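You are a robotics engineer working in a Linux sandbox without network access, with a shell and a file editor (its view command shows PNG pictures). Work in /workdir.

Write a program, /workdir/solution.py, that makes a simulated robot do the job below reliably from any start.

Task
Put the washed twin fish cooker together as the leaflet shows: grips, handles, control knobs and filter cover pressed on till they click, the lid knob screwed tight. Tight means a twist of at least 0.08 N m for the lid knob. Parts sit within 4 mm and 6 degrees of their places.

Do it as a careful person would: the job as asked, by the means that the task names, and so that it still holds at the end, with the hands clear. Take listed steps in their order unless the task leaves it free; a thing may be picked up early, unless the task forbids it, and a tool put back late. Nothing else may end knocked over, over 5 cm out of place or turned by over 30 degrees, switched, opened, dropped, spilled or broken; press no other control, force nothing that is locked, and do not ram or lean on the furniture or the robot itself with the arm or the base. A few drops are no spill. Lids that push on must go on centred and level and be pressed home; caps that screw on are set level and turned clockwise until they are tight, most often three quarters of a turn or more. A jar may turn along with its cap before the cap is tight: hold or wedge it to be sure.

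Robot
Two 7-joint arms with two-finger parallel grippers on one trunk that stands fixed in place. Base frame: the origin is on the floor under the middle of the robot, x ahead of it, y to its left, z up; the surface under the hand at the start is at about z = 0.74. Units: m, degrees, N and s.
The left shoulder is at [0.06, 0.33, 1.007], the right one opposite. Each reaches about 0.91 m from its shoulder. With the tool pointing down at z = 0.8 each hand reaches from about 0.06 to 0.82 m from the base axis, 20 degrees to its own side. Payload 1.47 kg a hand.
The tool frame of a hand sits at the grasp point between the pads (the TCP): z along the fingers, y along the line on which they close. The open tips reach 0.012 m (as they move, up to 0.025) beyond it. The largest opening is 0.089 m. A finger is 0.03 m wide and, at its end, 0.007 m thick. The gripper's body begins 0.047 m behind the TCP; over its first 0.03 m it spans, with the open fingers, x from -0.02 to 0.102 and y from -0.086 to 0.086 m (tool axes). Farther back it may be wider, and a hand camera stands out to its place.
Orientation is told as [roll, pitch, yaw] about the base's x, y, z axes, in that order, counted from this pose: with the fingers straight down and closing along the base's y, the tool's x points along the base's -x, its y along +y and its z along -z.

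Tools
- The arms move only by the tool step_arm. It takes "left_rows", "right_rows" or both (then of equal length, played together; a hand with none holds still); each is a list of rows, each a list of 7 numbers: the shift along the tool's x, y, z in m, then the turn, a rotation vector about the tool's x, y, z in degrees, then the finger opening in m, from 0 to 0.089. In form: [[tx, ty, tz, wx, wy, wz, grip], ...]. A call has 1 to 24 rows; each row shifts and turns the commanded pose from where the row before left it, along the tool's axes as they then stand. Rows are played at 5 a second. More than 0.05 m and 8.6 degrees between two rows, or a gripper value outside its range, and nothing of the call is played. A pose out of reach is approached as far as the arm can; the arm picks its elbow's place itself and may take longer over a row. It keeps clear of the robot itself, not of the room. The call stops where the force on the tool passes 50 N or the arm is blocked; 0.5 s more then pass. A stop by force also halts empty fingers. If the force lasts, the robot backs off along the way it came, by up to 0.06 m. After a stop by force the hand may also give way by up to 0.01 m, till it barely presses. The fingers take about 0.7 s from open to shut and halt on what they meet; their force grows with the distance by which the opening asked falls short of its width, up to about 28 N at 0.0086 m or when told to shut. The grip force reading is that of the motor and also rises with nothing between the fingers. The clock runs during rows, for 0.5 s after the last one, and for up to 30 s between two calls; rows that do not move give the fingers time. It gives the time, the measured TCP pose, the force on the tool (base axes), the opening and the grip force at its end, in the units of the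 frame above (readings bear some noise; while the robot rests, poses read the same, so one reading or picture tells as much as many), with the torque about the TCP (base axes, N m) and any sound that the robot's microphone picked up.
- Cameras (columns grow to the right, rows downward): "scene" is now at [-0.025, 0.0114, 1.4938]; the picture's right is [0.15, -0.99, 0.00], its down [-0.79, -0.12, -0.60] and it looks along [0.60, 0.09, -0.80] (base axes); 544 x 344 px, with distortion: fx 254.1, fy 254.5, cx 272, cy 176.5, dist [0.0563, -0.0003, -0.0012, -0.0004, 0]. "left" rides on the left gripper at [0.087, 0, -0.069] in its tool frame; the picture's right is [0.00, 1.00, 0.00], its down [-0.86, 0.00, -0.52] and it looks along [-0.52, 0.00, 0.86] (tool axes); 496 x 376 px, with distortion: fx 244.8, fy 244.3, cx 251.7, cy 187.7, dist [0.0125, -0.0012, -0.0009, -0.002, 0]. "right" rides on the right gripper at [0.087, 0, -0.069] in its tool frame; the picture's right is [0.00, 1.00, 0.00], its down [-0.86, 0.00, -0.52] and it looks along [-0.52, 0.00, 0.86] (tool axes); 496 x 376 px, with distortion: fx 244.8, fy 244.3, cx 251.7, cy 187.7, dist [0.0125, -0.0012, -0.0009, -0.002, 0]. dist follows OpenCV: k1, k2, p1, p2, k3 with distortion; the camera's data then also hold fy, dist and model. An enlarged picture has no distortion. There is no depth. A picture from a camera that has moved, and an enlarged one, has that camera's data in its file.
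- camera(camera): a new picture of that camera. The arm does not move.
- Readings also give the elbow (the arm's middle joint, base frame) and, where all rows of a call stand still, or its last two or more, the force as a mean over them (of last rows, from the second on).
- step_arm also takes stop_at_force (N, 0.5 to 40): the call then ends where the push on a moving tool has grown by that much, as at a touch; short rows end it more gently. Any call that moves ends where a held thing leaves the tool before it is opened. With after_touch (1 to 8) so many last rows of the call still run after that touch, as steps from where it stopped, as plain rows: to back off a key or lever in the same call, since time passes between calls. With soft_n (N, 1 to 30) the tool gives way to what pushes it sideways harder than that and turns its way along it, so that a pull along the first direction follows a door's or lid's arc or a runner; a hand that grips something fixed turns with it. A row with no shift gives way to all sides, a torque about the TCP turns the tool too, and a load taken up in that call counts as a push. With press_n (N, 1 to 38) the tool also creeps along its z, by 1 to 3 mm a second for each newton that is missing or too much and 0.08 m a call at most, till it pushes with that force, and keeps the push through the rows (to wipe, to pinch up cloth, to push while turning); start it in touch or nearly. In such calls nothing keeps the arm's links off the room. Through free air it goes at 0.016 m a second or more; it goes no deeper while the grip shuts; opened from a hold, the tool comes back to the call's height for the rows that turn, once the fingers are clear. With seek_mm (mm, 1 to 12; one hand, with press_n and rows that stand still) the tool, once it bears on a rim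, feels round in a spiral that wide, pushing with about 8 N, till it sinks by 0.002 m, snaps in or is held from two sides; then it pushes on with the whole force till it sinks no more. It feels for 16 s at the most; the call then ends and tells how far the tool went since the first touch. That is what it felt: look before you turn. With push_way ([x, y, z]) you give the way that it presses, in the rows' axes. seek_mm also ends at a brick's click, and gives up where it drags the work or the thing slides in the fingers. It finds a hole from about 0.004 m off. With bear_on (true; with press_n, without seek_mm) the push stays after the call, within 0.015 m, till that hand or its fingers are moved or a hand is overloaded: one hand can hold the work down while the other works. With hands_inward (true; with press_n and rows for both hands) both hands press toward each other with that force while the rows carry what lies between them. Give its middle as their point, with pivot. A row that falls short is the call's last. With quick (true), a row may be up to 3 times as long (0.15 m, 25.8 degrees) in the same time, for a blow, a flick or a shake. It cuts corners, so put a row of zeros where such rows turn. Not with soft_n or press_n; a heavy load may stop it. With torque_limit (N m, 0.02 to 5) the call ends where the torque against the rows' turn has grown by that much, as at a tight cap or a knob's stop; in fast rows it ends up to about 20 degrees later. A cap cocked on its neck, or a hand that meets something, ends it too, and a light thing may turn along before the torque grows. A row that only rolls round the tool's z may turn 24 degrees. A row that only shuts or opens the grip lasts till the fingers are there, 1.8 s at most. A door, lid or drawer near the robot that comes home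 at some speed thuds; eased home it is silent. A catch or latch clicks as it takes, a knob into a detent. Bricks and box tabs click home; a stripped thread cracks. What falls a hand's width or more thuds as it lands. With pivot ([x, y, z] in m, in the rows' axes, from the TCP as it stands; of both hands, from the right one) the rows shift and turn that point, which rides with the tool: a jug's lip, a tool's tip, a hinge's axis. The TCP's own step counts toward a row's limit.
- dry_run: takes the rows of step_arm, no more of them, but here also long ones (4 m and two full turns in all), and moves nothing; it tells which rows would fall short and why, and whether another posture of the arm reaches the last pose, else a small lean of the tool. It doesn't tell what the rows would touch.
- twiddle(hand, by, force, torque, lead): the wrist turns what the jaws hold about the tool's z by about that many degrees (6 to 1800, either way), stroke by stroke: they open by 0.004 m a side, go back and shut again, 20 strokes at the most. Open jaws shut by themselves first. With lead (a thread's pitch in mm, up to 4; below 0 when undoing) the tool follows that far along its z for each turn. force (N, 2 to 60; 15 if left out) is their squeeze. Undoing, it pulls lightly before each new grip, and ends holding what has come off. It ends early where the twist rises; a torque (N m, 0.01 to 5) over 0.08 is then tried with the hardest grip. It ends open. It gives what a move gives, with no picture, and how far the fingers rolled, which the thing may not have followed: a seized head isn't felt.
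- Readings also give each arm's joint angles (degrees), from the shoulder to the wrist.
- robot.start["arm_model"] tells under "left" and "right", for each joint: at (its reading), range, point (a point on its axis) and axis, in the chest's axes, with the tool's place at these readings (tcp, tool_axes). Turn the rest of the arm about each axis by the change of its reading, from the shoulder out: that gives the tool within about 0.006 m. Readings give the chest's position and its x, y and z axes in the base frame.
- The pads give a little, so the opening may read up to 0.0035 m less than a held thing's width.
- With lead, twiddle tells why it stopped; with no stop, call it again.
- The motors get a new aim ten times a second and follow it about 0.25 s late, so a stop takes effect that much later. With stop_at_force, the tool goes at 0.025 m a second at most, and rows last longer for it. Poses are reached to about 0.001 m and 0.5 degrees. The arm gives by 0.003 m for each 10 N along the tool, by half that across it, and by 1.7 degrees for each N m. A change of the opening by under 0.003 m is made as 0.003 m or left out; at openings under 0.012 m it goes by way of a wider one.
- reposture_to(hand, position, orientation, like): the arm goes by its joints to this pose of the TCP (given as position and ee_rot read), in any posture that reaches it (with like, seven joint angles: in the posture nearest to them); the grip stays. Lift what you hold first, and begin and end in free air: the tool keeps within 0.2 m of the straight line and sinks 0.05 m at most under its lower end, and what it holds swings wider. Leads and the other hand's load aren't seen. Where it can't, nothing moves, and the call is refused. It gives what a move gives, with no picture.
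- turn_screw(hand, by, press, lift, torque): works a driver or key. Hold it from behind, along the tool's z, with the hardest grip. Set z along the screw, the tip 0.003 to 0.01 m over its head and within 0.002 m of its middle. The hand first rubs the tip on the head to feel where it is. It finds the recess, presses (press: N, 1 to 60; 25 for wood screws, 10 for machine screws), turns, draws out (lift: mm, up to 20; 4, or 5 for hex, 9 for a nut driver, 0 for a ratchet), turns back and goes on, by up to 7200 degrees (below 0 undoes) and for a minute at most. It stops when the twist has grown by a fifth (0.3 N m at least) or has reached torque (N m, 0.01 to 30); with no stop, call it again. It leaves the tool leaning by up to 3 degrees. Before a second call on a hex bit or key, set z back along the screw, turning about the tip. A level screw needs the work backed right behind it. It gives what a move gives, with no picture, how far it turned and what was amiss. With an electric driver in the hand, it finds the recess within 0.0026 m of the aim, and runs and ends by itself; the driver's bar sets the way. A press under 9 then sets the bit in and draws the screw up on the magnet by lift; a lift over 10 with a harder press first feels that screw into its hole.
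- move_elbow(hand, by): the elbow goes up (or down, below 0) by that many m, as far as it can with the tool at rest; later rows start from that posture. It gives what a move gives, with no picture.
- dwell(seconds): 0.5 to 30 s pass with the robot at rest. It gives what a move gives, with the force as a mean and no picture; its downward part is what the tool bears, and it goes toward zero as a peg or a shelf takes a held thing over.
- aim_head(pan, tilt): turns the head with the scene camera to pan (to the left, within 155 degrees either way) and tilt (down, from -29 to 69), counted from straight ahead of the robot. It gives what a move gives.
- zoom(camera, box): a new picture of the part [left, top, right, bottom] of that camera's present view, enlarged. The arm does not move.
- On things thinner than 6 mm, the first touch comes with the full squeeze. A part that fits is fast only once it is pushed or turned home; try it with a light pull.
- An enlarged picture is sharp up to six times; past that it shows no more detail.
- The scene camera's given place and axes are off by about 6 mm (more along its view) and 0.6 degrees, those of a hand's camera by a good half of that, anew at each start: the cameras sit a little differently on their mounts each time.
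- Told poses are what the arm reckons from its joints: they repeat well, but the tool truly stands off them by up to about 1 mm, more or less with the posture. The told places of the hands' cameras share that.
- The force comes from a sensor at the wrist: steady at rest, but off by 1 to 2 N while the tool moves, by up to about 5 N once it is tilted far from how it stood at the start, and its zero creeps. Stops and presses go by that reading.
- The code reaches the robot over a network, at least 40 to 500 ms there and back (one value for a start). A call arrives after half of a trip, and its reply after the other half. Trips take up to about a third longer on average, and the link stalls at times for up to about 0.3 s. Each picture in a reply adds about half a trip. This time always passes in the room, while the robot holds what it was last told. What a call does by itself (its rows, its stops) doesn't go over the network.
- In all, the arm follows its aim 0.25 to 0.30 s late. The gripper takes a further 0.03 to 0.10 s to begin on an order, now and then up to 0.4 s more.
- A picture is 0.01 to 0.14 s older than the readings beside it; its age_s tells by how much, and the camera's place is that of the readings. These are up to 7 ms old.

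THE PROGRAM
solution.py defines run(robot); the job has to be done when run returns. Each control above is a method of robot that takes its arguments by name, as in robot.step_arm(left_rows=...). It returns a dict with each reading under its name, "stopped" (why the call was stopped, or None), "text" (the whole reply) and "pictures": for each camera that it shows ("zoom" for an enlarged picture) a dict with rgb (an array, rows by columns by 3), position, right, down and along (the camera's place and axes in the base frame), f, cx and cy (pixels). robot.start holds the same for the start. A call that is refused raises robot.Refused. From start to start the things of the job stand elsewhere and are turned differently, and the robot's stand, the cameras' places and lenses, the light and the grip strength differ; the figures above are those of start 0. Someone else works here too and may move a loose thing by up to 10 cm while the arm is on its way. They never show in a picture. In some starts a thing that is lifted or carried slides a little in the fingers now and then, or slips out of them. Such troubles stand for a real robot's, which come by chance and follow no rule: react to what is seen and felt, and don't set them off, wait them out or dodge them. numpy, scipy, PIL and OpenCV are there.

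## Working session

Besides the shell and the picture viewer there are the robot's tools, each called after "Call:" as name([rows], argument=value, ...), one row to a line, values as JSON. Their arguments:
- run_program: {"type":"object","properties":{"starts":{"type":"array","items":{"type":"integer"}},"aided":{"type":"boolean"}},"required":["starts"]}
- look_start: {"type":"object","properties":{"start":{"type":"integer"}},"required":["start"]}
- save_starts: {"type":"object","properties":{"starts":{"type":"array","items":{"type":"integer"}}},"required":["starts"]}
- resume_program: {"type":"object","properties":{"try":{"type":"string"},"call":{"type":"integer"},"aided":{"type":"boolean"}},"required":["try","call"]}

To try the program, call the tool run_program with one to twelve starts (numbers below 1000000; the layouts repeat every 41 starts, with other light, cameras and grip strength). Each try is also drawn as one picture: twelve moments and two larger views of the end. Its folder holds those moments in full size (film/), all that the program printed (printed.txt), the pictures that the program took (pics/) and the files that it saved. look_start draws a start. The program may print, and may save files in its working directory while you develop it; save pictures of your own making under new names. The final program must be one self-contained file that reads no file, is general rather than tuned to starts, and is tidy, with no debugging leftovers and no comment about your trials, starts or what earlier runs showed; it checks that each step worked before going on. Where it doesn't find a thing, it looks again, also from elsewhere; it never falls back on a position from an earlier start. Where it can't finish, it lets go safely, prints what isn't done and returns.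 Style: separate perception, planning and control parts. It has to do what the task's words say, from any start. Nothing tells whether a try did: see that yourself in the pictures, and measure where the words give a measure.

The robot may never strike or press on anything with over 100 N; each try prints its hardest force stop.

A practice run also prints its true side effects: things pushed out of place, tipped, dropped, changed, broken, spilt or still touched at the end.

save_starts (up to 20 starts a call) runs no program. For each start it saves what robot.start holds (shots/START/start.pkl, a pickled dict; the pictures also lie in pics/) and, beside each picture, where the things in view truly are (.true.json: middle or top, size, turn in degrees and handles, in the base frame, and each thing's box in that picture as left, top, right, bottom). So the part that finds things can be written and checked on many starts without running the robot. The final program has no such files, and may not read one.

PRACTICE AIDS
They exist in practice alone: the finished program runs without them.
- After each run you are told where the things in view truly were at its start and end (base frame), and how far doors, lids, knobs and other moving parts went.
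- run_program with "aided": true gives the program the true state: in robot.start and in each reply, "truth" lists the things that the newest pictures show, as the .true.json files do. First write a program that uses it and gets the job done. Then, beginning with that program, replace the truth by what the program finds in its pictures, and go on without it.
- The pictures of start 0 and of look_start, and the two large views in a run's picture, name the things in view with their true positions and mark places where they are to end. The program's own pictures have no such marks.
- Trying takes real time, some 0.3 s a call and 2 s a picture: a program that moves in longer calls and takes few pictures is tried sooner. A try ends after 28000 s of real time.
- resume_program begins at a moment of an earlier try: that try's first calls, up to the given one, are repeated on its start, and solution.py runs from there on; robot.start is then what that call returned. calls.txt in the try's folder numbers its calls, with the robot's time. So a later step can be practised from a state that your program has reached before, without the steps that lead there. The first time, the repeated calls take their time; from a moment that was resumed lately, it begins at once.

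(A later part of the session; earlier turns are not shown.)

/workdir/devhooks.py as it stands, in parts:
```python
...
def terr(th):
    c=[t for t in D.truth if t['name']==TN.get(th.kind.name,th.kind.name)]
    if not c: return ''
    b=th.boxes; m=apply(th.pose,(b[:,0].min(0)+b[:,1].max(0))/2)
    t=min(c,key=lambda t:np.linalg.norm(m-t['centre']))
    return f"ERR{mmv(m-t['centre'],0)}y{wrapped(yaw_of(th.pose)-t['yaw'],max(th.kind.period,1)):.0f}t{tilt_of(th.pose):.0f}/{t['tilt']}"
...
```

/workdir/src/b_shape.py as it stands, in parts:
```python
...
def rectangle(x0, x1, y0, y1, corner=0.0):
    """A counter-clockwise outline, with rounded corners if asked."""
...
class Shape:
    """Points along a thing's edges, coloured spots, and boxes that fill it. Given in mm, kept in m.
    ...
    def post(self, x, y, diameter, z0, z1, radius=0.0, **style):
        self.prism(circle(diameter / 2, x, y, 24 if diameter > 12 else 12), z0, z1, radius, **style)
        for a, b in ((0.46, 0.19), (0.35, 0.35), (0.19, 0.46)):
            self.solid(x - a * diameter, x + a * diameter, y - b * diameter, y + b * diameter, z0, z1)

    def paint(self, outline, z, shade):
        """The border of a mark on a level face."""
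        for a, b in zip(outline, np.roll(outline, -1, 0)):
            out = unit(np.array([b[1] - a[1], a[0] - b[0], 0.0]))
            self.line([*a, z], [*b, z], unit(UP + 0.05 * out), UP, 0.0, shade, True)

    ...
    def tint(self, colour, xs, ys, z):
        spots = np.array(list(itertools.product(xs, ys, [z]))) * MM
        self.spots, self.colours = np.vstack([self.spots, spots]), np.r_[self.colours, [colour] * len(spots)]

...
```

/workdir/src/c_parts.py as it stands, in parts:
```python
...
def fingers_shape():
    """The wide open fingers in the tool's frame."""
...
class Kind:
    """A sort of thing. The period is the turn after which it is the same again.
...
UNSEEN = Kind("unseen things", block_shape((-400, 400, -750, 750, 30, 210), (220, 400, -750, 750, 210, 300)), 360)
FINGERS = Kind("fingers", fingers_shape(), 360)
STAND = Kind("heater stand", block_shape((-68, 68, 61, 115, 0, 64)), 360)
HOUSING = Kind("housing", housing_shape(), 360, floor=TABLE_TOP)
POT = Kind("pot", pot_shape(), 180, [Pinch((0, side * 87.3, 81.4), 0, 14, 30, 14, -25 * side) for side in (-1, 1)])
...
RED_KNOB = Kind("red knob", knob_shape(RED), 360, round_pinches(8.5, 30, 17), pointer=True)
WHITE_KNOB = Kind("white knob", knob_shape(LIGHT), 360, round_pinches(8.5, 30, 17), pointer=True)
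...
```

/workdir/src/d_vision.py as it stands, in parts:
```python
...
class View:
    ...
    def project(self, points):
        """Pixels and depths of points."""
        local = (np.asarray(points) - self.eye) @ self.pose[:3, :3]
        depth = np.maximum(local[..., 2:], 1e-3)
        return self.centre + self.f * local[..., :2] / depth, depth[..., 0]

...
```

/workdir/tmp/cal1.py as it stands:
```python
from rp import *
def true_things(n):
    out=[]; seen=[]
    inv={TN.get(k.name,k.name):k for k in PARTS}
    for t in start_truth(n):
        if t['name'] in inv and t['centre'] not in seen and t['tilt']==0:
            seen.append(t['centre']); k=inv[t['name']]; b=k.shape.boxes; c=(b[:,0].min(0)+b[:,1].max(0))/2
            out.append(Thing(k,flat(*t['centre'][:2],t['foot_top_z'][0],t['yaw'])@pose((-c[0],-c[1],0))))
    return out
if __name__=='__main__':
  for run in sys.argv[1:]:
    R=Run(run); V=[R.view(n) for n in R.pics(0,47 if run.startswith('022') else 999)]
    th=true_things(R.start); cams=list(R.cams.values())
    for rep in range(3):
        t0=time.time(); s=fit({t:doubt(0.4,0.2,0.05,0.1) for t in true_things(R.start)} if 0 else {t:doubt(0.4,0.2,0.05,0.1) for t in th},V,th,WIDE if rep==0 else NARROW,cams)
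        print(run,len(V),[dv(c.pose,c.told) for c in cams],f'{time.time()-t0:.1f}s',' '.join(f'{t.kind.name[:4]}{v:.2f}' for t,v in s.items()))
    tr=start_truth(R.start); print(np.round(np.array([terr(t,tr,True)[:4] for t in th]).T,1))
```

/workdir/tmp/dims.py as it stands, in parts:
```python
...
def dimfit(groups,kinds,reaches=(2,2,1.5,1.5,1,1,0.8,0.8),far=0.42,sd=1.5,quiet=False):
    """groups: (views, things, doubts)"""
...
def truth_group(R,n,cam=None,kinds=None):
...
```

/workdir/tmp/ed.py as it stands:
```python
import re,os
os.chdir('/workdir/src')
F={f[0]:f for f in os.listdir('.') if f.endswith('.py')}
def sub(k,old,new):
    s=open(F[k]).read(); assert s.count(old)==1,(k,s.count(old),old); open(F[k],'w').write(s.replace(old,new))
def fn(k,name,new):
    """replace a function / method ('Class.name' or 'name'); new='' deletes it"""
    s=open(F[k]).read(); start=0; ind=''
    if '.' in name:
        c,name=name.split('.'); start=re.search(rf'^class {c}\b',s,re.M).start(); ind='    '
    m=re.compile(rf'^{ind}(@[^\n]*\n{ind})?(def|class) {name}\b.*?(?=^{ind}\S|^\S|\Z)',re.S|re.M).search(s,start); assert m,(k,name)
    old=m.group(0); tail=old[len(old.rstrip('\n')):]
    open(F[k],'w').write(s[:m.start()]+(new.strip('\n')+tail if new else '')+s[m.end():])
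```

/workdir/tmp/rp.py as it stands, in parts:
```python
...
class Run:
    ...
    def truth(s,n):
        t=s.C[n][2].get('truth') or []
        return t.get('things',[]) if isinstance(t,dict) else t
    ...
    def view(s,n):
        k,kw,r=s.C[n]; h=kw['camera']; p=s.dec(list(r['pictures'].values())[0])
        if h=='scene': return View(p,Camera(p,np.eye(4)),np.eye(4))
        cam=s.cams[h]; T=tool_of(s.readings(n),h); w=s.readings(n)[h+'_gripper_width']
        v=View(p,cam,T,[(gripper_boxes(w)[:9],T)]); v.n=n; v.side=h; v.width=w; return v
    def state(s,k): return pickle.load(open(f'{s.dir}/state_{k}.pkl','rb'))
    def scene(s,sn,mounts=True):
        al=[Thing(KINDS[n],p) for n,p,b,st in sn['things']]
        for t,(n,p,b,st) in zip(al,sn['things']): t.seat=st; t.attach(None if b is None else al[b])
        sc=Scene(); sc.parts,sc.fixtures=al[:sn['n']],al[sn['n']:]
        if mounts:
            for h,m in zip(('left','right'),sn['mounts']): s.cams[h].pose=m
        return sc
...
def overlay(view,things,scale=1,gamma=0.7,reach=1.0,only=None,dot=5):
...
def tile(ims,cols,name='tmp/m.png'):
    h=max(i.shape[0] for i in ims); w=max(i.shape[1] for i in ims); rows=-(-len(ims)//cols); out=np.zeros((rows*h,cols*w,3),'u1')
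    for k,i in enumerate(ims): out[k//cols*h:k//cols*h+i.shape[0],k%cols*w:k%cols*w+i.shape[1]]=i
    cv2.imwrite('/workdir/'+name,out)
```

View /workdir/tmp/m.png

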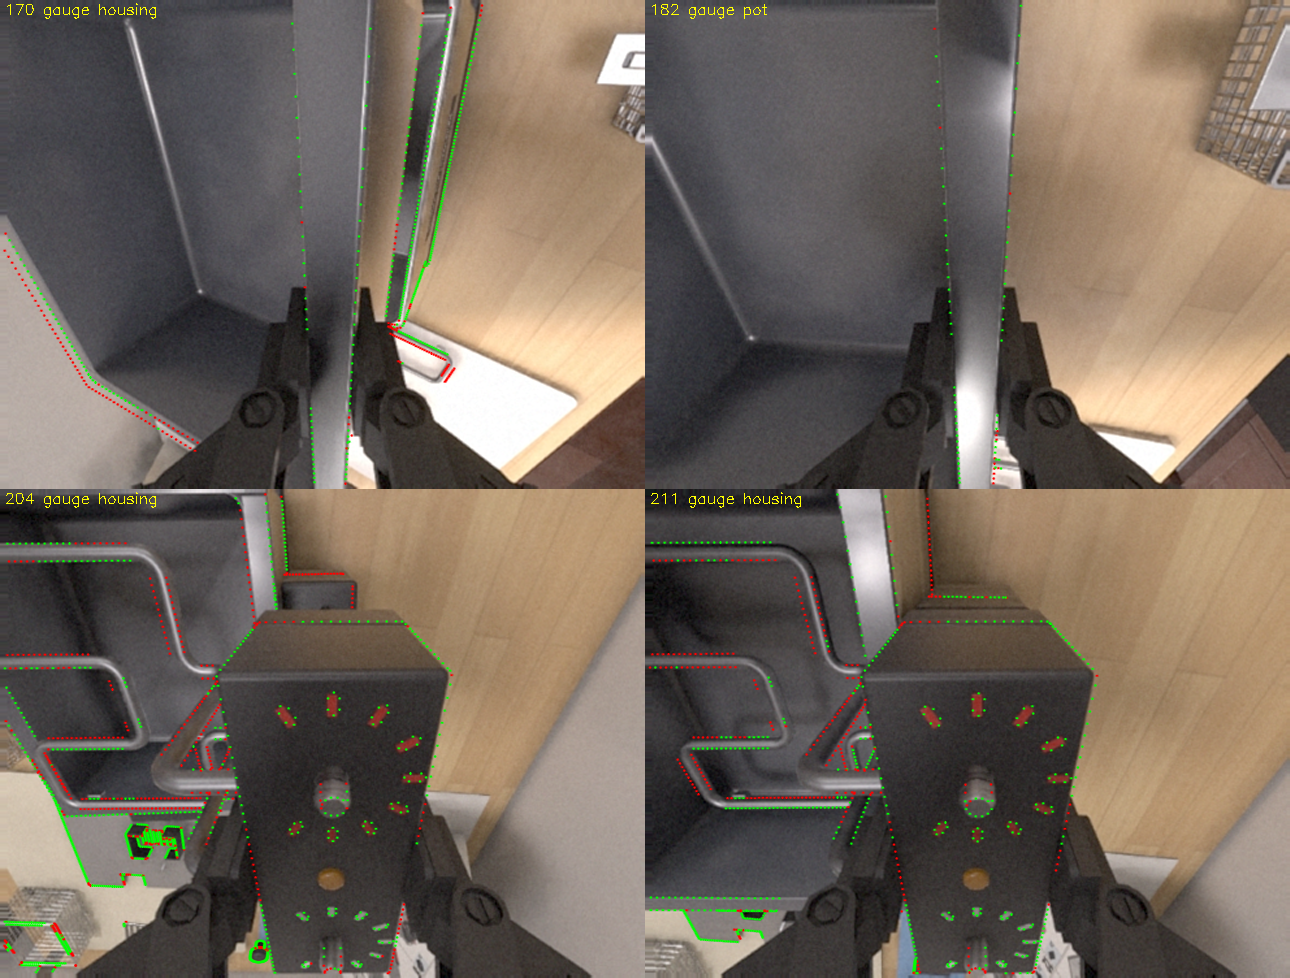

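```bash
cd /workdir/tmp && sed -n '/^def knob_shape/,/^def /p' ../src/c_parts.py && cat ../src/b_shape.py | sed -n 1,104p && python - <<'EOF'
from rp import *
R=Run('023'); ims=[]
for n in (265,307,279,323):
    l=[l for l in R.looks if any(v[0]==n for v in l[2])][-1]; S=R.scene(l[3]); v=R.view(n)
    k=min([t for t in S.parts if t.kind.pointer],key=lambda t:np.linalg.norm(t.middle-v.eye))
    p=v.project(k.middle)[0]; r=v.f/np.linalg.norm(k.middle-v.eye)*0.026; sc=450/(2*r)
    im=overlay(v,S.parts,sc,only=[k],dot=10); im=cv2.copyMakeBorder(im,300,300,300,300,0); c=(p*sc+300).astype(int); ims.append(im[c[1]-225:c[1]+225,c[0]-225:c[0]+225]); print(n,v.f,r)
tile(ims,2)
EOF
```

```text
def knob_shape(colour):
    s = Shape(2)
    s.post(0, 0, 29.4, 0, 16.8, 1.5)
    s.paint(rectangle(-1.1, 1.1, -12.6, -2.6), 16.8, 1 if colour == LIGHT else 0)
    s.tint(colour, (-7, 7), (-5, 0, 5), 14)
    return s


def guard_shape():

# ======================================================================================
# Models: what each thing looks like, the room it takes, where it is held and where it goes
# ======================================================================================

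DARK, GREY, LIGHT, RED, ORANGE, BLUE, WOOD = range(7)


def rectangle(x0, x1, y0, y1, corner=0.0):
    """A counter-clockwise outline, with rounded corners if asked."""
    if not corner:
        return np.array([(x1, y1), (x0, y1), (x0, y0), (x1, y0)], float)
    centres = rectangle(x0 + corner, x1 - corner, y0 + corner, y1 - corner)
    angles = np.radians(90 * np.arange(4)[:, None] + np.linspace(0, 90, 4))
    return (centres[:, None] + corner * np.stack([np.cos(angles), np.sin(angles)], -1)).reshape(-1, 2)


def centred(width, depth, corner=0.0, x=0.0, y=0.0):
    return rectangle(x - width / 2, x + width / 2, y - depth / 2, y + depth / 2, corner)


def circle(radius, x=0.0, y=0.0, count=24):
    angles = np.linspace(0, 2 * np.pi, count, endpoint=False)
    return np.c_[x + radius * np.cos(angles), y + radius * np.sin(angles)]


class Shape:
    """Points along a thing's edges, coloured spots, and boxes that fill it. Given in mm, kept in m.

    A point lies on the axis of its edge's rounding and knows the two faces that meet there.
    Its shade is +1 where the thing is darker than what shows beyond the edge, -1 where it is
    lighter and 0 where that depends on the light.
    """

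    def __init__(self, spacing):
        self.spacing = spacing
        self.rows = np.zeros((0, 15))
        self.boxes = np.zeros((0, 2, 3))
        self.spots, self.colours = np.zeros((0, 3)), np.zeros(0, int)

    def line(self, start, end, face_a, face_b, radius=0.0, shade=0, crease=False):
        start, end = np.asarray(start, float), np.asarray(end, float)
        count = max(1, int(np.linalg.norm(end - start) / self.spacing + 0.537))
        points = start + (np.arange(count)[:, None] + 0.5) / count * (end - start)
        rest = np.r_[unit(end - start), face_a, face_b, radius * MM, shade, crease]
        self.rows = np.vstack([self.rows, np.c_[points * MM, np.tile(rest, (count, 1))]])

    def prism(self, outline, z0, z1, radius=0.0, shade=0, crease=False, foot=True):
        """The edges of an upright prism; a clockwise outline gives those of a hole."""
        along = unit(np.roll(outline, -1, 0) - outline)
        out = np.c_[along[:, 1], -along[:, 0], np.zeros(len(outline))]
        before = np.roll(out, 1, 0)
        inset = outline - radius * ((out + before) / (1 + (out * before).sum(1, keepdims=True)))[:, :2]
        for a, b, face, previous in zip(inset, np.roll(inset, -1, 0), out, before):
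            self.line([*a, z1 - radius], [*b, z1 - radius], face, UP, radius, shade, crease)
            if foot:
                self.line([*a, z0 + radius], [*b, z0 + radius], face, -UP, radius, shade)
            if np.cross(previous, face)[2] > 0 and z1 - z0 > 2 * radius + self.spacing:
                self.line([*a, z0 + radius], [*a, z1 - radius], previous, face, radius, shade)

    def block(self, x0, x1, y0, y1, z0, z1, radius=0.0, **style):
        self.prism(rectangle(x0, x1, y0, y1, radius * 1.01), z0, z1, radius, **style)
        self.solid(x0, x1, y0, y1, z0, z1)

    def post(self, x, y, diameter, z0, z1, radius=0.0, **style):
        self.prism(circle(diameter / 2, x, y, 24 if diameter > 12 else 12), z0, z1, radius, **style)
        for a, b in ((0.46, 0.19), (0.35, 0.35), (0.19, 0.46)):
            self.solid(x - a * diameter, x + a * diameter, y - b * diameter, y + b * diameter, z0, z1)

    def paint(self, outline, z, shade):
        """The border of a mark on a level face."""
        for a, b in zip(outline, np.roll(outline, -1, 0)):
            out = unit(np.array([b[1] - a[1], a[0] - b[0], 0.0]))
            self.line([*a, z], [*b, z], unit(UP + 0.05 * out), UP, 0.0, shade, True)

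    def tube(self, points, diameter, bend, shade=0):
        """The straight runs of a tube whose runs follow the axes."""
        for a, b in itertools.pairwise(np.array(points, float)):
            along = unit(b - a)
            u = np.roll(np.abs(along), 1)
            v = np.cross(along, u)
            for face_a, face_b in ((u, v), (v, -u), (-u, -v), (-v, u)):
                self.line(a + bend * along, b - bend * along, face_a, face_b, diameter / 2, shade)
            self.solid(*np.c_[np.minimum(a, b) - 0.35 * diameter, np.maximum(a, b) + 0.35 * diameter].ravel())

    def tint(self, colour, xs, ys, z):
        spots = np.array(list(itertools.product(xs, ys, [z]))) * MM
        self.spots, self.colours = np.vstack([self.spots, spots]), np.r_[self.colours, [colour] * len(spots)]

    def solid(self, x0, x1, y0, y1, z0, z1):
        self.boxes = np.vstack([self.boxes, np.array([[[x0, y0, z0], [x1, y1, z1]]]) * MM])

    def walls(self, outer, inner, z0, z1):
        """Fills the room between two rectangles."""
        (x0, y0), (x1, y1) = outer.min(0), outer.max(0)
        (u0, v0), (u1, v1) = inner.min(0), inner.max(0)
        for box in ((x0, u0, v0, v1), (u1, x1, v0, v1), (u0, u1, y0, v0), (u0, u1, v1, y1)):
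            self.solid(*box, z0, z1)


def corners(boxes):
    """The eight corners of each box."""
    return boxes[:, np.array(list(itertools.product((0, 1), repeat=3))), np.arange(3)]

265 975.5 161.54344009844326
307 974.6 161.096675169389
279 345.8 73.43259761653255
323 363.7 76.6614240558715
```

View /workdir/tmp/m.png

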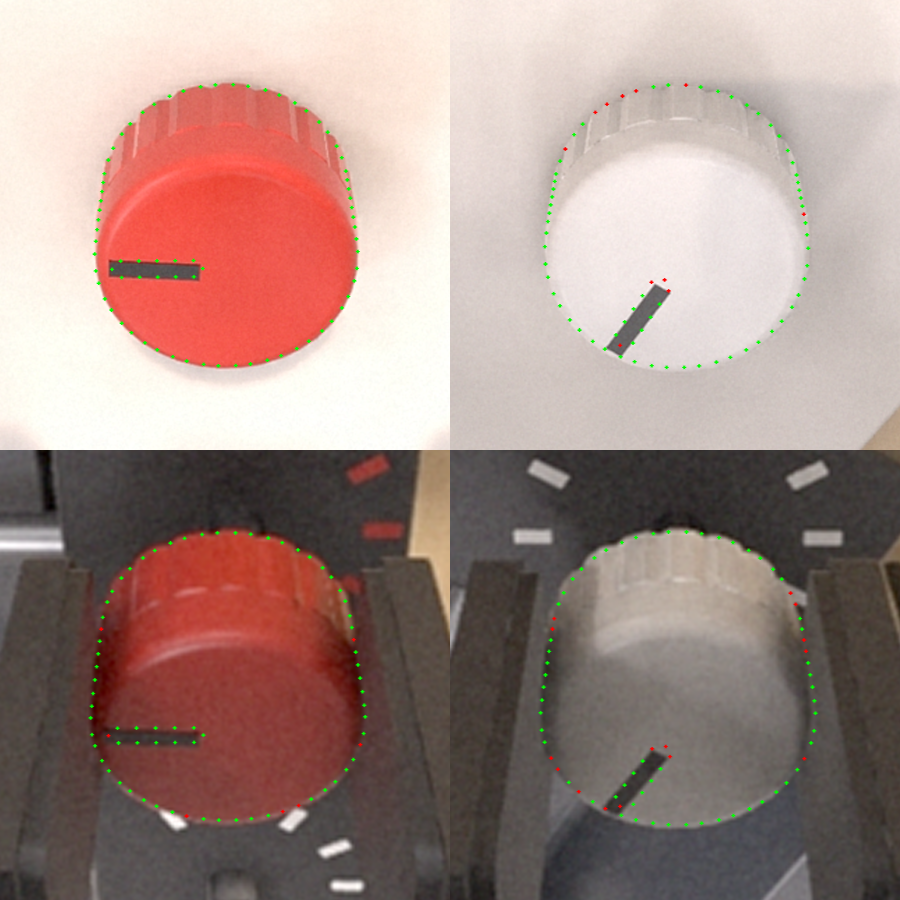

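```bash
cd /workdir/tmp && cat dims.py df3.py; grep -h -A12 'red heat knob' ../shots/4/pics/*scene.true.json | tr -d ' \n' | grep -o '"name":"redheatknob[^}]*'; sed -n '/^def housing_shape/,/^@dataclass/p' ../src/c_parts.py
```

```text
"""fits the float literals (>=2, tied by value) of the shape functions in src/c_parts.py"""
from cal1 import *
import rp,re as _re
SRC=open('/workdir/src/c_parts.py').read()
FN={FINGERS:('fingers_shape',''),HOUSING:('housing_shape',''),POT:('pot_shape',''),HEATER:('heater_shape',''),LID:('lid_shape',''),GUARD:('guard_shape',''),BASKET:('basket_shape',''),HANDLE:('handle_shape',''),GRIP:('grip_shape',''),COVER:('cover_shape',''),CUP:('cup_shape',''),GREASE_FILTER:('filter_shape','LIGHT'),CHARCOAL_FILTER:('filter_shape','DARK'),RED_KNOB:('knob_shape','RED'),WHITE_KNOB:('knob_shape','LIGHT'),LID_KNOB:('lid_knob_shape','')}
LIT=_re.compile(r'(?<!slot - )(?<![\w.])(\d+\.\d+)')
def text(fn): return _re.search(rf'def {fn}\(.*?return s\n',SRC,_re.S).group(0)
def params(fn): return [x for x in dict.fromkeys(LIT.findall(text(fn))) if float(x)>=2]
def build(kind,val):
    fn,arg=FN[kind]; ns=dict(vars(rp)); exec(LIT.sub(lambda m:repr(float(val.get((fn,m.group(1)),m.group(1)))),text(fn)),ns); return eval(f'{fn}({arg})',ns)
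def shot_views(run,idx=None):
    S=pickle.load(open(f'/workdir/runs/{run}/shots.pkl','rb')); cams={}; V=[]
    for i,c in enumerate(S):
        h=c['cam']
        if h not in cams:
            cams[h]=Camera(c,tool_of(c['st'],h)); cams[h].told=cams[h].pose; cams[h].told[:3,3]=(0.08655,0,-0.0691)
        if idx is None or i in idx:
            T=camera_pose(c)@inverse(cams[h].told); v=View(c,cams[h],T,[(gripper_boxes(c['st'][h+'_gripper_width'])[:9],T)]); v.n=i; v.truth=c['truth']; V.append(v)
    return V,cams
class IdxEdges(Edges):
    def __init__(s,thing,view,others):
        sh=thing.kind.shape; full=sh.rows; sh.rows=np.c_[full,np.arange(len(full))]; place=thing.pose
        rows,points,across,shades=showing_edges(sh,apply(inverse(place),view.eye)); sh.rows=full
        keep=view.shows(apply(place,points),[o for o in others if o is not thing])
        s.thing,s.view=thing,view; s.local,s.along,s.across,s.shades=points[keep],rows[keep,3:6],across[keep],shades[keep]; s.idx=rows[keep,15].astype(int)
def dimfit(groups,kinds,reaches=(2,2,1.5,1.5,1,1,0.8,0.8),far=0.42,sd=1.5,quiet=False):
    """groups: (views, things, doubts)"""
    P=[(fn,p) for fn in dict.fromkeys(FN[k][0] for k in kinds) for p in params(fn)]; p0=np.array([float(p) for _,p in P])
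    doubts={t:d for g in groups for t,d in g[2].items()}; cams=list(dict.fromkeys(v.camera for g in groups for v in g[0]))
    spots={}; 
    for g in groups:
        for v in g[0]: v.spot=spots.setdefault((id(v.camera),*np.round(v.carrier[:3,3]/0.002)),None) or spots.__setitem__((id(v.camera),*np.round(v.carrier[:3,3]/0.002)),v) or v
    vs=list(dict.fromkeys(v.spot for g in groups for v in g[0]))
    un=[*doubts,*cams,*vs]; col={u:np.arange(6*i,6*i+6) for i,u in enumerate(un)}; n0=6*len(un)
    prior=block_diag(*doubts.values(),*[doubt(3,3,0.4,0.4)]*len(cams),*[doubt(0.35,0.35,0.05,0.05)]*len(vs),np.eye(len(P))/sd**2)
    st={t:t.pose for t in doubts}; x=np.zeros(len(prior))
    for c in cams: x[col[c]]=difference(c.pose,c.told)
    for reach in reaches:
        val=dict(zip(P,p0+x[n0:])); der={}
        for k in kinds:
            k.shape=build(k,val); ix=[i for i,p in enumerate(P) if p[0]==FN[k][0]]; D=[]
            for i in ix:
                r=build(k,val|{P[i]:val[P[i]]+1e-4}).rows
                D.append((r-k.shape.rows)[:,[0,1,2,12]]/1e-4 if r.shape==k.shape.rows.shape else np.zeros((len(k.shape.rows),4)))
            der[k]=(np.array(ix,int)+n0,np.array(D).reshape(len(ix),len(k.shape.rows),4))
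        H=prior.copy(); b=-prior@x; stats={}
        for views,things,ds in groups:
            for v in views:
                v.place(x[col[v.spot]])
                for t in things:
                    be=t.borne_by(ds)
                    if not be or np.linalg.norm(t.middle-v.eye)>far: continue
                    e=IdxEdges(t,v,things)
                    if len(e.local)<5: continue
                    pts,g,o,tr=e.measure(reach*MM); Jv=-np.c_[g,np.cross(pts-v.eye,g)]
                    J=[np.c_[g,np.cross(pts-be.pose[:3,3],g)],Jv,(Jv.reshape(-1,3)@v.carrier[:3,:3]).reshape(-1,6)]; ix=[col[be],col[v.spot],col[v.camera]]
                    if t.kind in der:
                        gl=g@t.pose[:3,:3]; gl=np.c_[gl,(gl*e.across).sum(1)]; J.append((der[t.kind][1][:,e.idx]*gl).sum(2).T); ix.append(der[t.kind][0])
                    J=np.hstack(J); ix=np.concatenate(ix); w=tr*(0.4 if v.whole else 1)
                    H[np.ix_(ix,ix)]+=J.T@(J*w[:,None]); b[ix]+=J.T@(w*o); stats.setdefault(t.kind.name,[]).append(tr)
        x+=np.linalg.solve(H,b)
        for t in doubts: t.pose=nudged(st[t],x[col[t]])
        for c in cams: c.pose=nudged(c.told,x[col[c]])
    for g in groups:
        for v in g[0]: v.place(x[col[v.spot]])
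    err=np.sqrt(np.diag(np.linalg.inv(H)))[n0:]; val=dict(zip(P,p0+x[n0:]))
    for k in kinds: k.shape=build(k,val)
    for fn in dict.fromkeys(f for f,_ in P): print(fn,' '.join(f"{p[1]}>{val[p]:.1f}{'?'*int(min(e/0.3,3))}" for p,e in zip(P,err) if p[0]==fn))
    print([dv(c.pose,c.told) for c in cams]); print({k[:6]:round(np.concatenate(v).mean(),2).item() for k,v in stats.items()})
    return val
def write(val):
    s=open('/workdir/src/c_parts.py').read()
    for fn in dict.fromkeys(f for f,_ in val):
        old=text(fn); new=LIT.sub(lambda m:f'{val[fn,m.group(1)]:.1f}' if (fn,m.group(1)) in val else m.group(1),old); assert old in s; s=s.replace(old,new)
    open('/workdir/src/c_parts.py','w').write(s)
def on_floor(th): return {t:doubt(1.5,0.1,0.03,0.7) for t in th}
def from_truth(T):
    inv={TN.get(k.name,k.name):k for k in PARTS}; out=[]
    for t in (T['things'] if isinstance(T,dict) else T):
        if t['name'] in inv and t['tilt']==0:
            k=inv[t['name']]; b=k.shape.boxes; c=(b[:,0].min(0)+b[:,1].max(0))/2
            out.append(Thing(k,flat(*t['centre'][:2],t['foot_top_z'][0],t['yaw'])@pose((-c[0],-c[1],0))))
    return out
def truth_group(R,n,cam=None,kinds=None):
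    sn=([l for l in R.looks if any(v[0]==n for v in l[2])] or [R.look(n)])[-1][3]; S=R.scene(sn,False); v=R.view(n); ds={}
    if cam: v.camera=cam; v.place()
    for t in S.parts: t.attach(None)
    for t in S.parts:
        c=[x for x in R.truth(n) if x['name']==TN.get(t.kind.name,t.kind.name)]
        if not c: continue
        b=t.boxes; m=(b[:,0].min(0)+b[:,1].max(0))/2; x=min(c,key=lambda x:np.linalg.norm(apply(t.pose,m)-x['centre']))
        if x['tilt']==0 and np.linalg.norm(apply(t.pose,m)-x['centre'])<0.012 and (kinds is None or t.kind in kinds):
            t.pose=flat(*x['centre'][:2],x['foot_top_z'][0],x['yaw'])@pose((-m[0],-m[1],0)); ds[t]=doubt(0.6,0.1 if x['foot_top_z'][0]<0.749 else 0.4,0.03 if x['foot_top_z'][0]<0.749 else 0.3,0.3)
    return [v],S.parts,ds
from df1 import *
import copy
G=groups(); F=[]
def in_tool(v):
    w=copy.copy(v); w.carrier=np.eye(4); w.blockers=[]; w.place(); return w
for V,_,_ in G:
    f=Thing(FINGERS,np.eye(4)); W=[in_tool(v) for v in V if v.whole and v.blockers[0][0][0][0][1]<-0.0515]; print(len(W))
    F.append((W[::2],[f],{f:doubt(0.01,0.01,0.01,0.01)}))
val=dimfit(G+F,[FINGERS],(1.5,1.5,1,1,0.6,0.6,0.6),sd=1.5); pickle.dump(val,open('val.pkl','wb'))
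tile([overlay(v,g[1],2,reach=0.4,gamma=0.5)[440:,200:860] for g in F for v in (g[0][1],g[0][-1])],2)
"name":"redheatknob","centre":[0.238,0.902,0.756],"size":[0.03,0.03,0.017],"yaw":-42.0,"tilt":0,"foot_top_z":[0.748,0.765],"box":[-2,188,13,198]
def housing_shape():
    s = Shape(3)
    outer, inner = centred(236.6, 197.6, 6), centred(229.2, 189.1, 4)
    s.prism(outer, 16, 125, 1.2, foot=False, crease=True)
    s.prism(inner[::-1], 20, 125, 1.2, foot=False, crease=True)
    s.walls(outer, inner, 16, 125)
    s.prism(centred(242.9, 204.4, 5), 6.2, 17.1, 4.0, shade=1)
    s.solid(-120, 120, -100, 100, 0, 14)
    s.block(-58.8, 58.8, 99, 154.7, 8, 94.6, 1, shade=1)
    s.tint(DARK, (-20, 0, 20), (120, 140), 94)
    for side in (-1, 1):
        s.post(side * 40.2, 131.7, 8.3, 94.6, 110, foot=False)
        s.paint(circle(1.8, side * 40.2, 131.7, 6), 115.3, 0)
        s.block(*sorted((side * 119, side * 149.7)), -59.0, 18.7, 81.7, 90.0, 0.7, crease=True)
        for y in (-45.7, 4.4):
            s.post(side * 140.0, y, 7.1, 90.0, 103.6, 0.5, foot=False, crease=True)
    holder, hollow = rectangle(119.2, 161.9, 44.1, 95.9, 4), rectangle(123.3, 159.5, 46.8, 93.6, 1.5)
    s.prism(holder, 61.4, 80.4, 1.2, shade=1)
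    s.prism(hollow[::-1], 64, 80.4, 0.5, foot=False, crease=True)
    s.walls(holder, hollow, 61.4, 80.4)
    s.solid(120, 162, 44, 96, 62, 64)
    return s


def pot_shape():
    s = Shape(4)
    flange, wall, inner = centred(245.4, 205.5), centred(225, 183.5, 7), centred(217, 177, 5)
    s.prism(flange, 98, 100)
    s.prism(inner[::-1], 0, 100, 0.5, foot=False, crease=True)
    s.prism(wall, 0, 98, 1.5, shade=1)
    s.walls(flange, inner, 98, 100)
    s.walls(wall, inner, 0, 98)
    s.solid(-109, 109, -89, 89, 0, 3)
    s.tint(DARK, (-60, 0, 60), (-40, 40), 3)
    return s


def heater_shape():
    s = Shape(3)
    s.block(-64.6, 64.6, 64.6, 112, 82.4, 128.2, 1.5, shade=1)
    s.solid(-64.6, 64.6, 64.6, 112, 63, 82.4)
    s.tint(DARK, (-58, -12, 12, 58), (72, 104), 128)
    for side in (-1, 1):
        s.post(side * 38, 88.2, 6, 128.2, 138, 0.8, foot=False, crease=True)
        for angle in range(-30, 211, 30):
            s.paint(rectangle(17, 22.2, -1.2, 1.2) @ turn(UP, angle)[:2, :2].T + (side * 38, 88.2), 128.2, -1)
        bends = [(21, 72, 108.5), (21, 32.4, 108.5), (21, 32.4, 10.2), (21, 2.7, 10.2), (82, 2.7, 10.2),
                 (82, -109, 10.2), (28, -109, 10.2), (28, -37, 10.2), (0, -37, 10.2)]
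        s.tube(np.array(bends) * (side, 1, 1), 7.4, 10, 1)
        s.solid(side * 82 - 2, side * 82 + 2, -60, -50, 0, 8)
    return s


def knob_shape(colour):
    s = Shape(2)
    s.post(0, 0, 29.4, 0, 16.8, 1.5)
    s.paint(rectangle(-1.1, 1.1, -12.6, -2.6), 16.8, 1 if colour == LIGHT else 0)
    s.tint(colour, (-7, 7), (-5, 0, 5), 14)
    return s


def guard_shape():
    s = Shape(4)
    s.prism(centred(200, 139.4), 0, 3, 0.5)
    s.solid(-100, 100, -70, 70, 0, 2.5)
    for slot in range(16):
        s.prism(centred(6.5, 132, 0, (slot - 7.5) * 11.8)[::-1], 0, 4, foot=False)
    s.block(-1.7, 1.7, -29.5, 29.5, 3, 59, 0.5, foot=False)
    return s


def basket_shape():
    s = Shape(3)
    rim, inner = centred(90.3, 130.1, 4), centred(86.3, 126.1, 1)
    s.prism(rim, 56, 59, 0.5)
    s.prism(inner[::-1], 56, 59, 0.5)
    s.walls(rim, inner, 0, 59)
    s.solid(-44, 44, -64, 64, 0, 2)
    s.block(-11.4, 11.4, -101.6, -63.6, 80, 83.4, 0.3)
    s.block(-11.4, 11.4, -66.6, -63.6, 59, 80, 0.3, foot=False)
    s.block(-3.9, 3.9, -94.7, -80.7, 83.4, 93.8, 1, foot=False, crease=True)
    return s


def lid_shape():
    s = Shape(3)
    half = [(35.7, -102.7), (35.7, -69.7), (70.3, -69.7), (70.3, -102.7), (122.7, -102.7), (122.7, 102.7),
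            (33.5, 102.7), (33.5, 65.7)]
    s.prism(np.vstack([half, np.array(half)[::-1] * (-1, 1)]), 6.7, 10.5, 0.5)
    s.solid(-122.7, 122.7, -69.7, 65.7, 6.7, 10.5)
    s.solid(-35.7, 35.7, -102.7, -69.7, 6.7, 10.5)
    s.solid(-100, 100, -60, 60, 0, 6.7)
    for side in (-1, 1):
        s.solid(*sorted((side * 70.3, side * 122.7)), -102.7, -69.7, 6.7, 10.5)
        s.solid(*sorted((side * 33.5, side * 122.7)), 65.7, 102.7, 6.7, 10.5)
        frame = [(33, 25), (12.3, 25), (12.3, 22), (30, 22), (30, -22), (12.3, -22), (12.3, -25), (33, -25)]
        s.prism(np.array(frame) * side + (0, 22), 10.5, 28.9, 0.3, shade=1)
        s.solid(*sorted((side * 30, side * 33)), -3, 47, 10.5, 28.9)
        for y in (-3, 44):
            s.solid(*sorted((side * 12.3, side * 33)), y, y + 3, 10.5, 28.9)
    for slot in range(6):
        s.paint(centred(3.9, 31.8, 0, (slot - 2.5) * 8.4, 22), 10.5, 1)
    s.post(0, -41.8, 5.8, 10.5, 21.7, 0.8, foot=False, crease=True)
    s.tint(GREY, (-90, -55, 55, 90), (-50, 0, 50), 10)
    return s


def cup_shape():
    s = Shape(2)
    outer, inner = centred(32.7, 42.5, 4), centred(27, 36.7, 1.5)
    s.prism(outer, 0, 40, 1.2)
    s.prism(inner[::-1], 0, 40, 1, foot=False)
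    s.solid(-16, 16, -21, 21, 0, 39)
    s.tint(ORANGE, (-10, 0, 10), (-15, 0, 15), 32)
    return s


def grip_shape():
    s = Shape(2)
    s.block(-11.5, 11.5, -41.7, 41.7, 0, 14, 0.3, shade=1)
    s.block(-11.5, 11.5, -41.7, 41.7, 14, 23.4, 3, shade=1, foot=False)
    s.tint(DARK, (-5, 5), (-34, -17, 0, 17, 34), 18)
    return s


def handle_shape():
    s = Shape(2)
    s.block(-11.7, 11.7, 30.6, 60.2, 0, 17.7, 1.2, shade=1)
    s.block(-10.8, 10.8, -59, 30.6, 1.2, 16.4, 3)
    s.tint(DARK, (-5, 5), (38, 45, 52), 14)
    s.tint(RED, (-4, 4), (-50, -33, -15, 2, 20), 13)
    return s


def filter_shape(colour):
    s = Shape(2)
    s.block(-28.4, 28.4, -20.3, 20.3, 0, 8.8, 0.8, shade=1 if colour == DARK else 0)
    s.tint(colour, (-22, -8, 8, 22), (-14, 0, 14), 8)
    return s


def cover_shape():
    s = Shape(2)
    s.block(-36.8, 36.8, -28.8, 28.8, 0, 12, 1, shade=1)
    for slot in range(7):
        s.paint(centred(4.3, 38.3, 0, (slot - 3) * 8.7), 12, -1)
    s.tint(DARK, (-28, -10, 10, 28), (-24, 24), 11)
    return s


def lid_knob_shape():
    s = Shape(1.5)
    s.post(0, 0, 33.4, 15.2, 28.2, 2, shade=1)
    s.post(0, 0, 17.5, 0, 15.2, 0.5, shade=1)
    s.tint(DARK, (-9, 0, 9), (-9, 0, 9), 21.5)
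    return s


def fingers_shape():
    """The wide open fingers in the tool's frame."""
    s = Shape(1.5)
    for side in (-1, 1):
        s.block(-14.7, 14.7, *sorted((side * 44.5, side * 52.2)), -23, 11.4, shade=1, foot=False)
        s.solid(-16, 16, *sorted((side * 47, side * 58)), -30, -4)
    return s


def slab_shape(width, depth, thickness, colour):
    s = Shape(8)
    s.prism(centred(width, depth), 0, thickness, foot=False)
    s.solid(-width / 2, width / 2, -depth / 2, depth / 2, 0, thickness)
    xs, ys = np.linspace(12 - width / 2, width / 2 - 12, 12), np.linspace(12 - depth / 2, depth / 2 - 12, 12)
    s.tint(colour, xs, ys[[0, -1]], thickness)
    s.tint(colour, xs[[0, -1]], ys, thickness)
    return s


def block_shape(*boxes):
    s = Shape(8)
    for box in boxes:
        s.solid(*box)
    return s


@dataclass(frozen=True)
```

```bash
cd /workdir/tmp && cat > e2.py <<'EOF'
from ed import *
fn('c','knob_shape','''def pointer_shape():
    s = Shape(0.7)
    s.paint(rectangle(-1.0, 1.0, -13.0, -3.0), 17.3, 1)
    return s


def knob_shape(colour):
    s = Shape(2)
    s.post(0, 0, 29.6, 0, 10.1, 0.5)
    s.post(0, 0, 28.9, 10.1, 16.9, 2.1, foot=False)
    s.paint(rectangle(-1.0, 1.0, -13.0, -3.0), 17.3, 1)
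    s.tint(colour, (-7, 7), (-5, 0, 5), 14)
    return s
''')
sub('c','''FINGERS = Kind("fingers", fingers_shape(), 360)
''','''FINGERS = Kind("fingers", fingers_shape(), 360)
POINTER = Kind("pointer", pointer_shape(), 360)
''')
EOF
python e2.py && cat > df4.py <<'EOF'
from dims import *
R=Run('023'); R.scene(R.state(1)); c=R.cams['left']; c.told=c.pose
G=[truth_group(R,n,kinds=[RED_KNOB,WHITE_KNOB]) for n in (261,262,265,303,304,307,300,332)]
G=[g for g in G if g[2]]
val=dimfit(G,[RED_KNOB,WHITE_KNOB],(1.5,1.5,1,1,0.7,0.7,0.5,0.5),sd=1.0); pickle.dump(val,open('val.pkl','wb'))
ims=[]
for (v,),th,ds in G:
    if v.n not in (265,307,332,300): continue
    k=min(ds,key=lambda t:np.linalg.norm(t.middle-v.eye)); print(v.n,terr(k,R.truth(v.n)))
    p=v.project(k.middle)[0]; r=v.f/np.linalg.norm(k.middle-v.eye)*0.026; sc=400/(2*r)
    im=overlay(v,th,sc,only=[k],dot=10,reach=0.5); im=cv2.copyMakeBorder(im,300,300,300,300,0); c=(p*sc+300).astype(int); ims.append(im[c[1]-200:c[1]+200,c[0]-200:c[0]+200])
tile(ims,2)
EOF
python df4.py
```

```text
knob_shape 29.6>30.1 10.1>10.8?? 28.9>29.0? 16.9>16.9?? 2.1>2.0?? 13.0>12.9? 3.0>3.0? 17.3>16.9?
['(-1.1 0.6 1.0)[0.1 0.1 0.2]']
{'red kn': 0.7799999713897705, 'white ': 0.6499999761581421}
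265 ERR(-0.0 0.2 0.5)y0.0t0/0
307 ERR(-0.2 -0.1 0.5)y0.0t0/0
300 ERR(-0.1 0.1 -0.5)y-0.0t0/0
332 ERR(-0.3 -0.0 -0.4)y0.0t0/0
```

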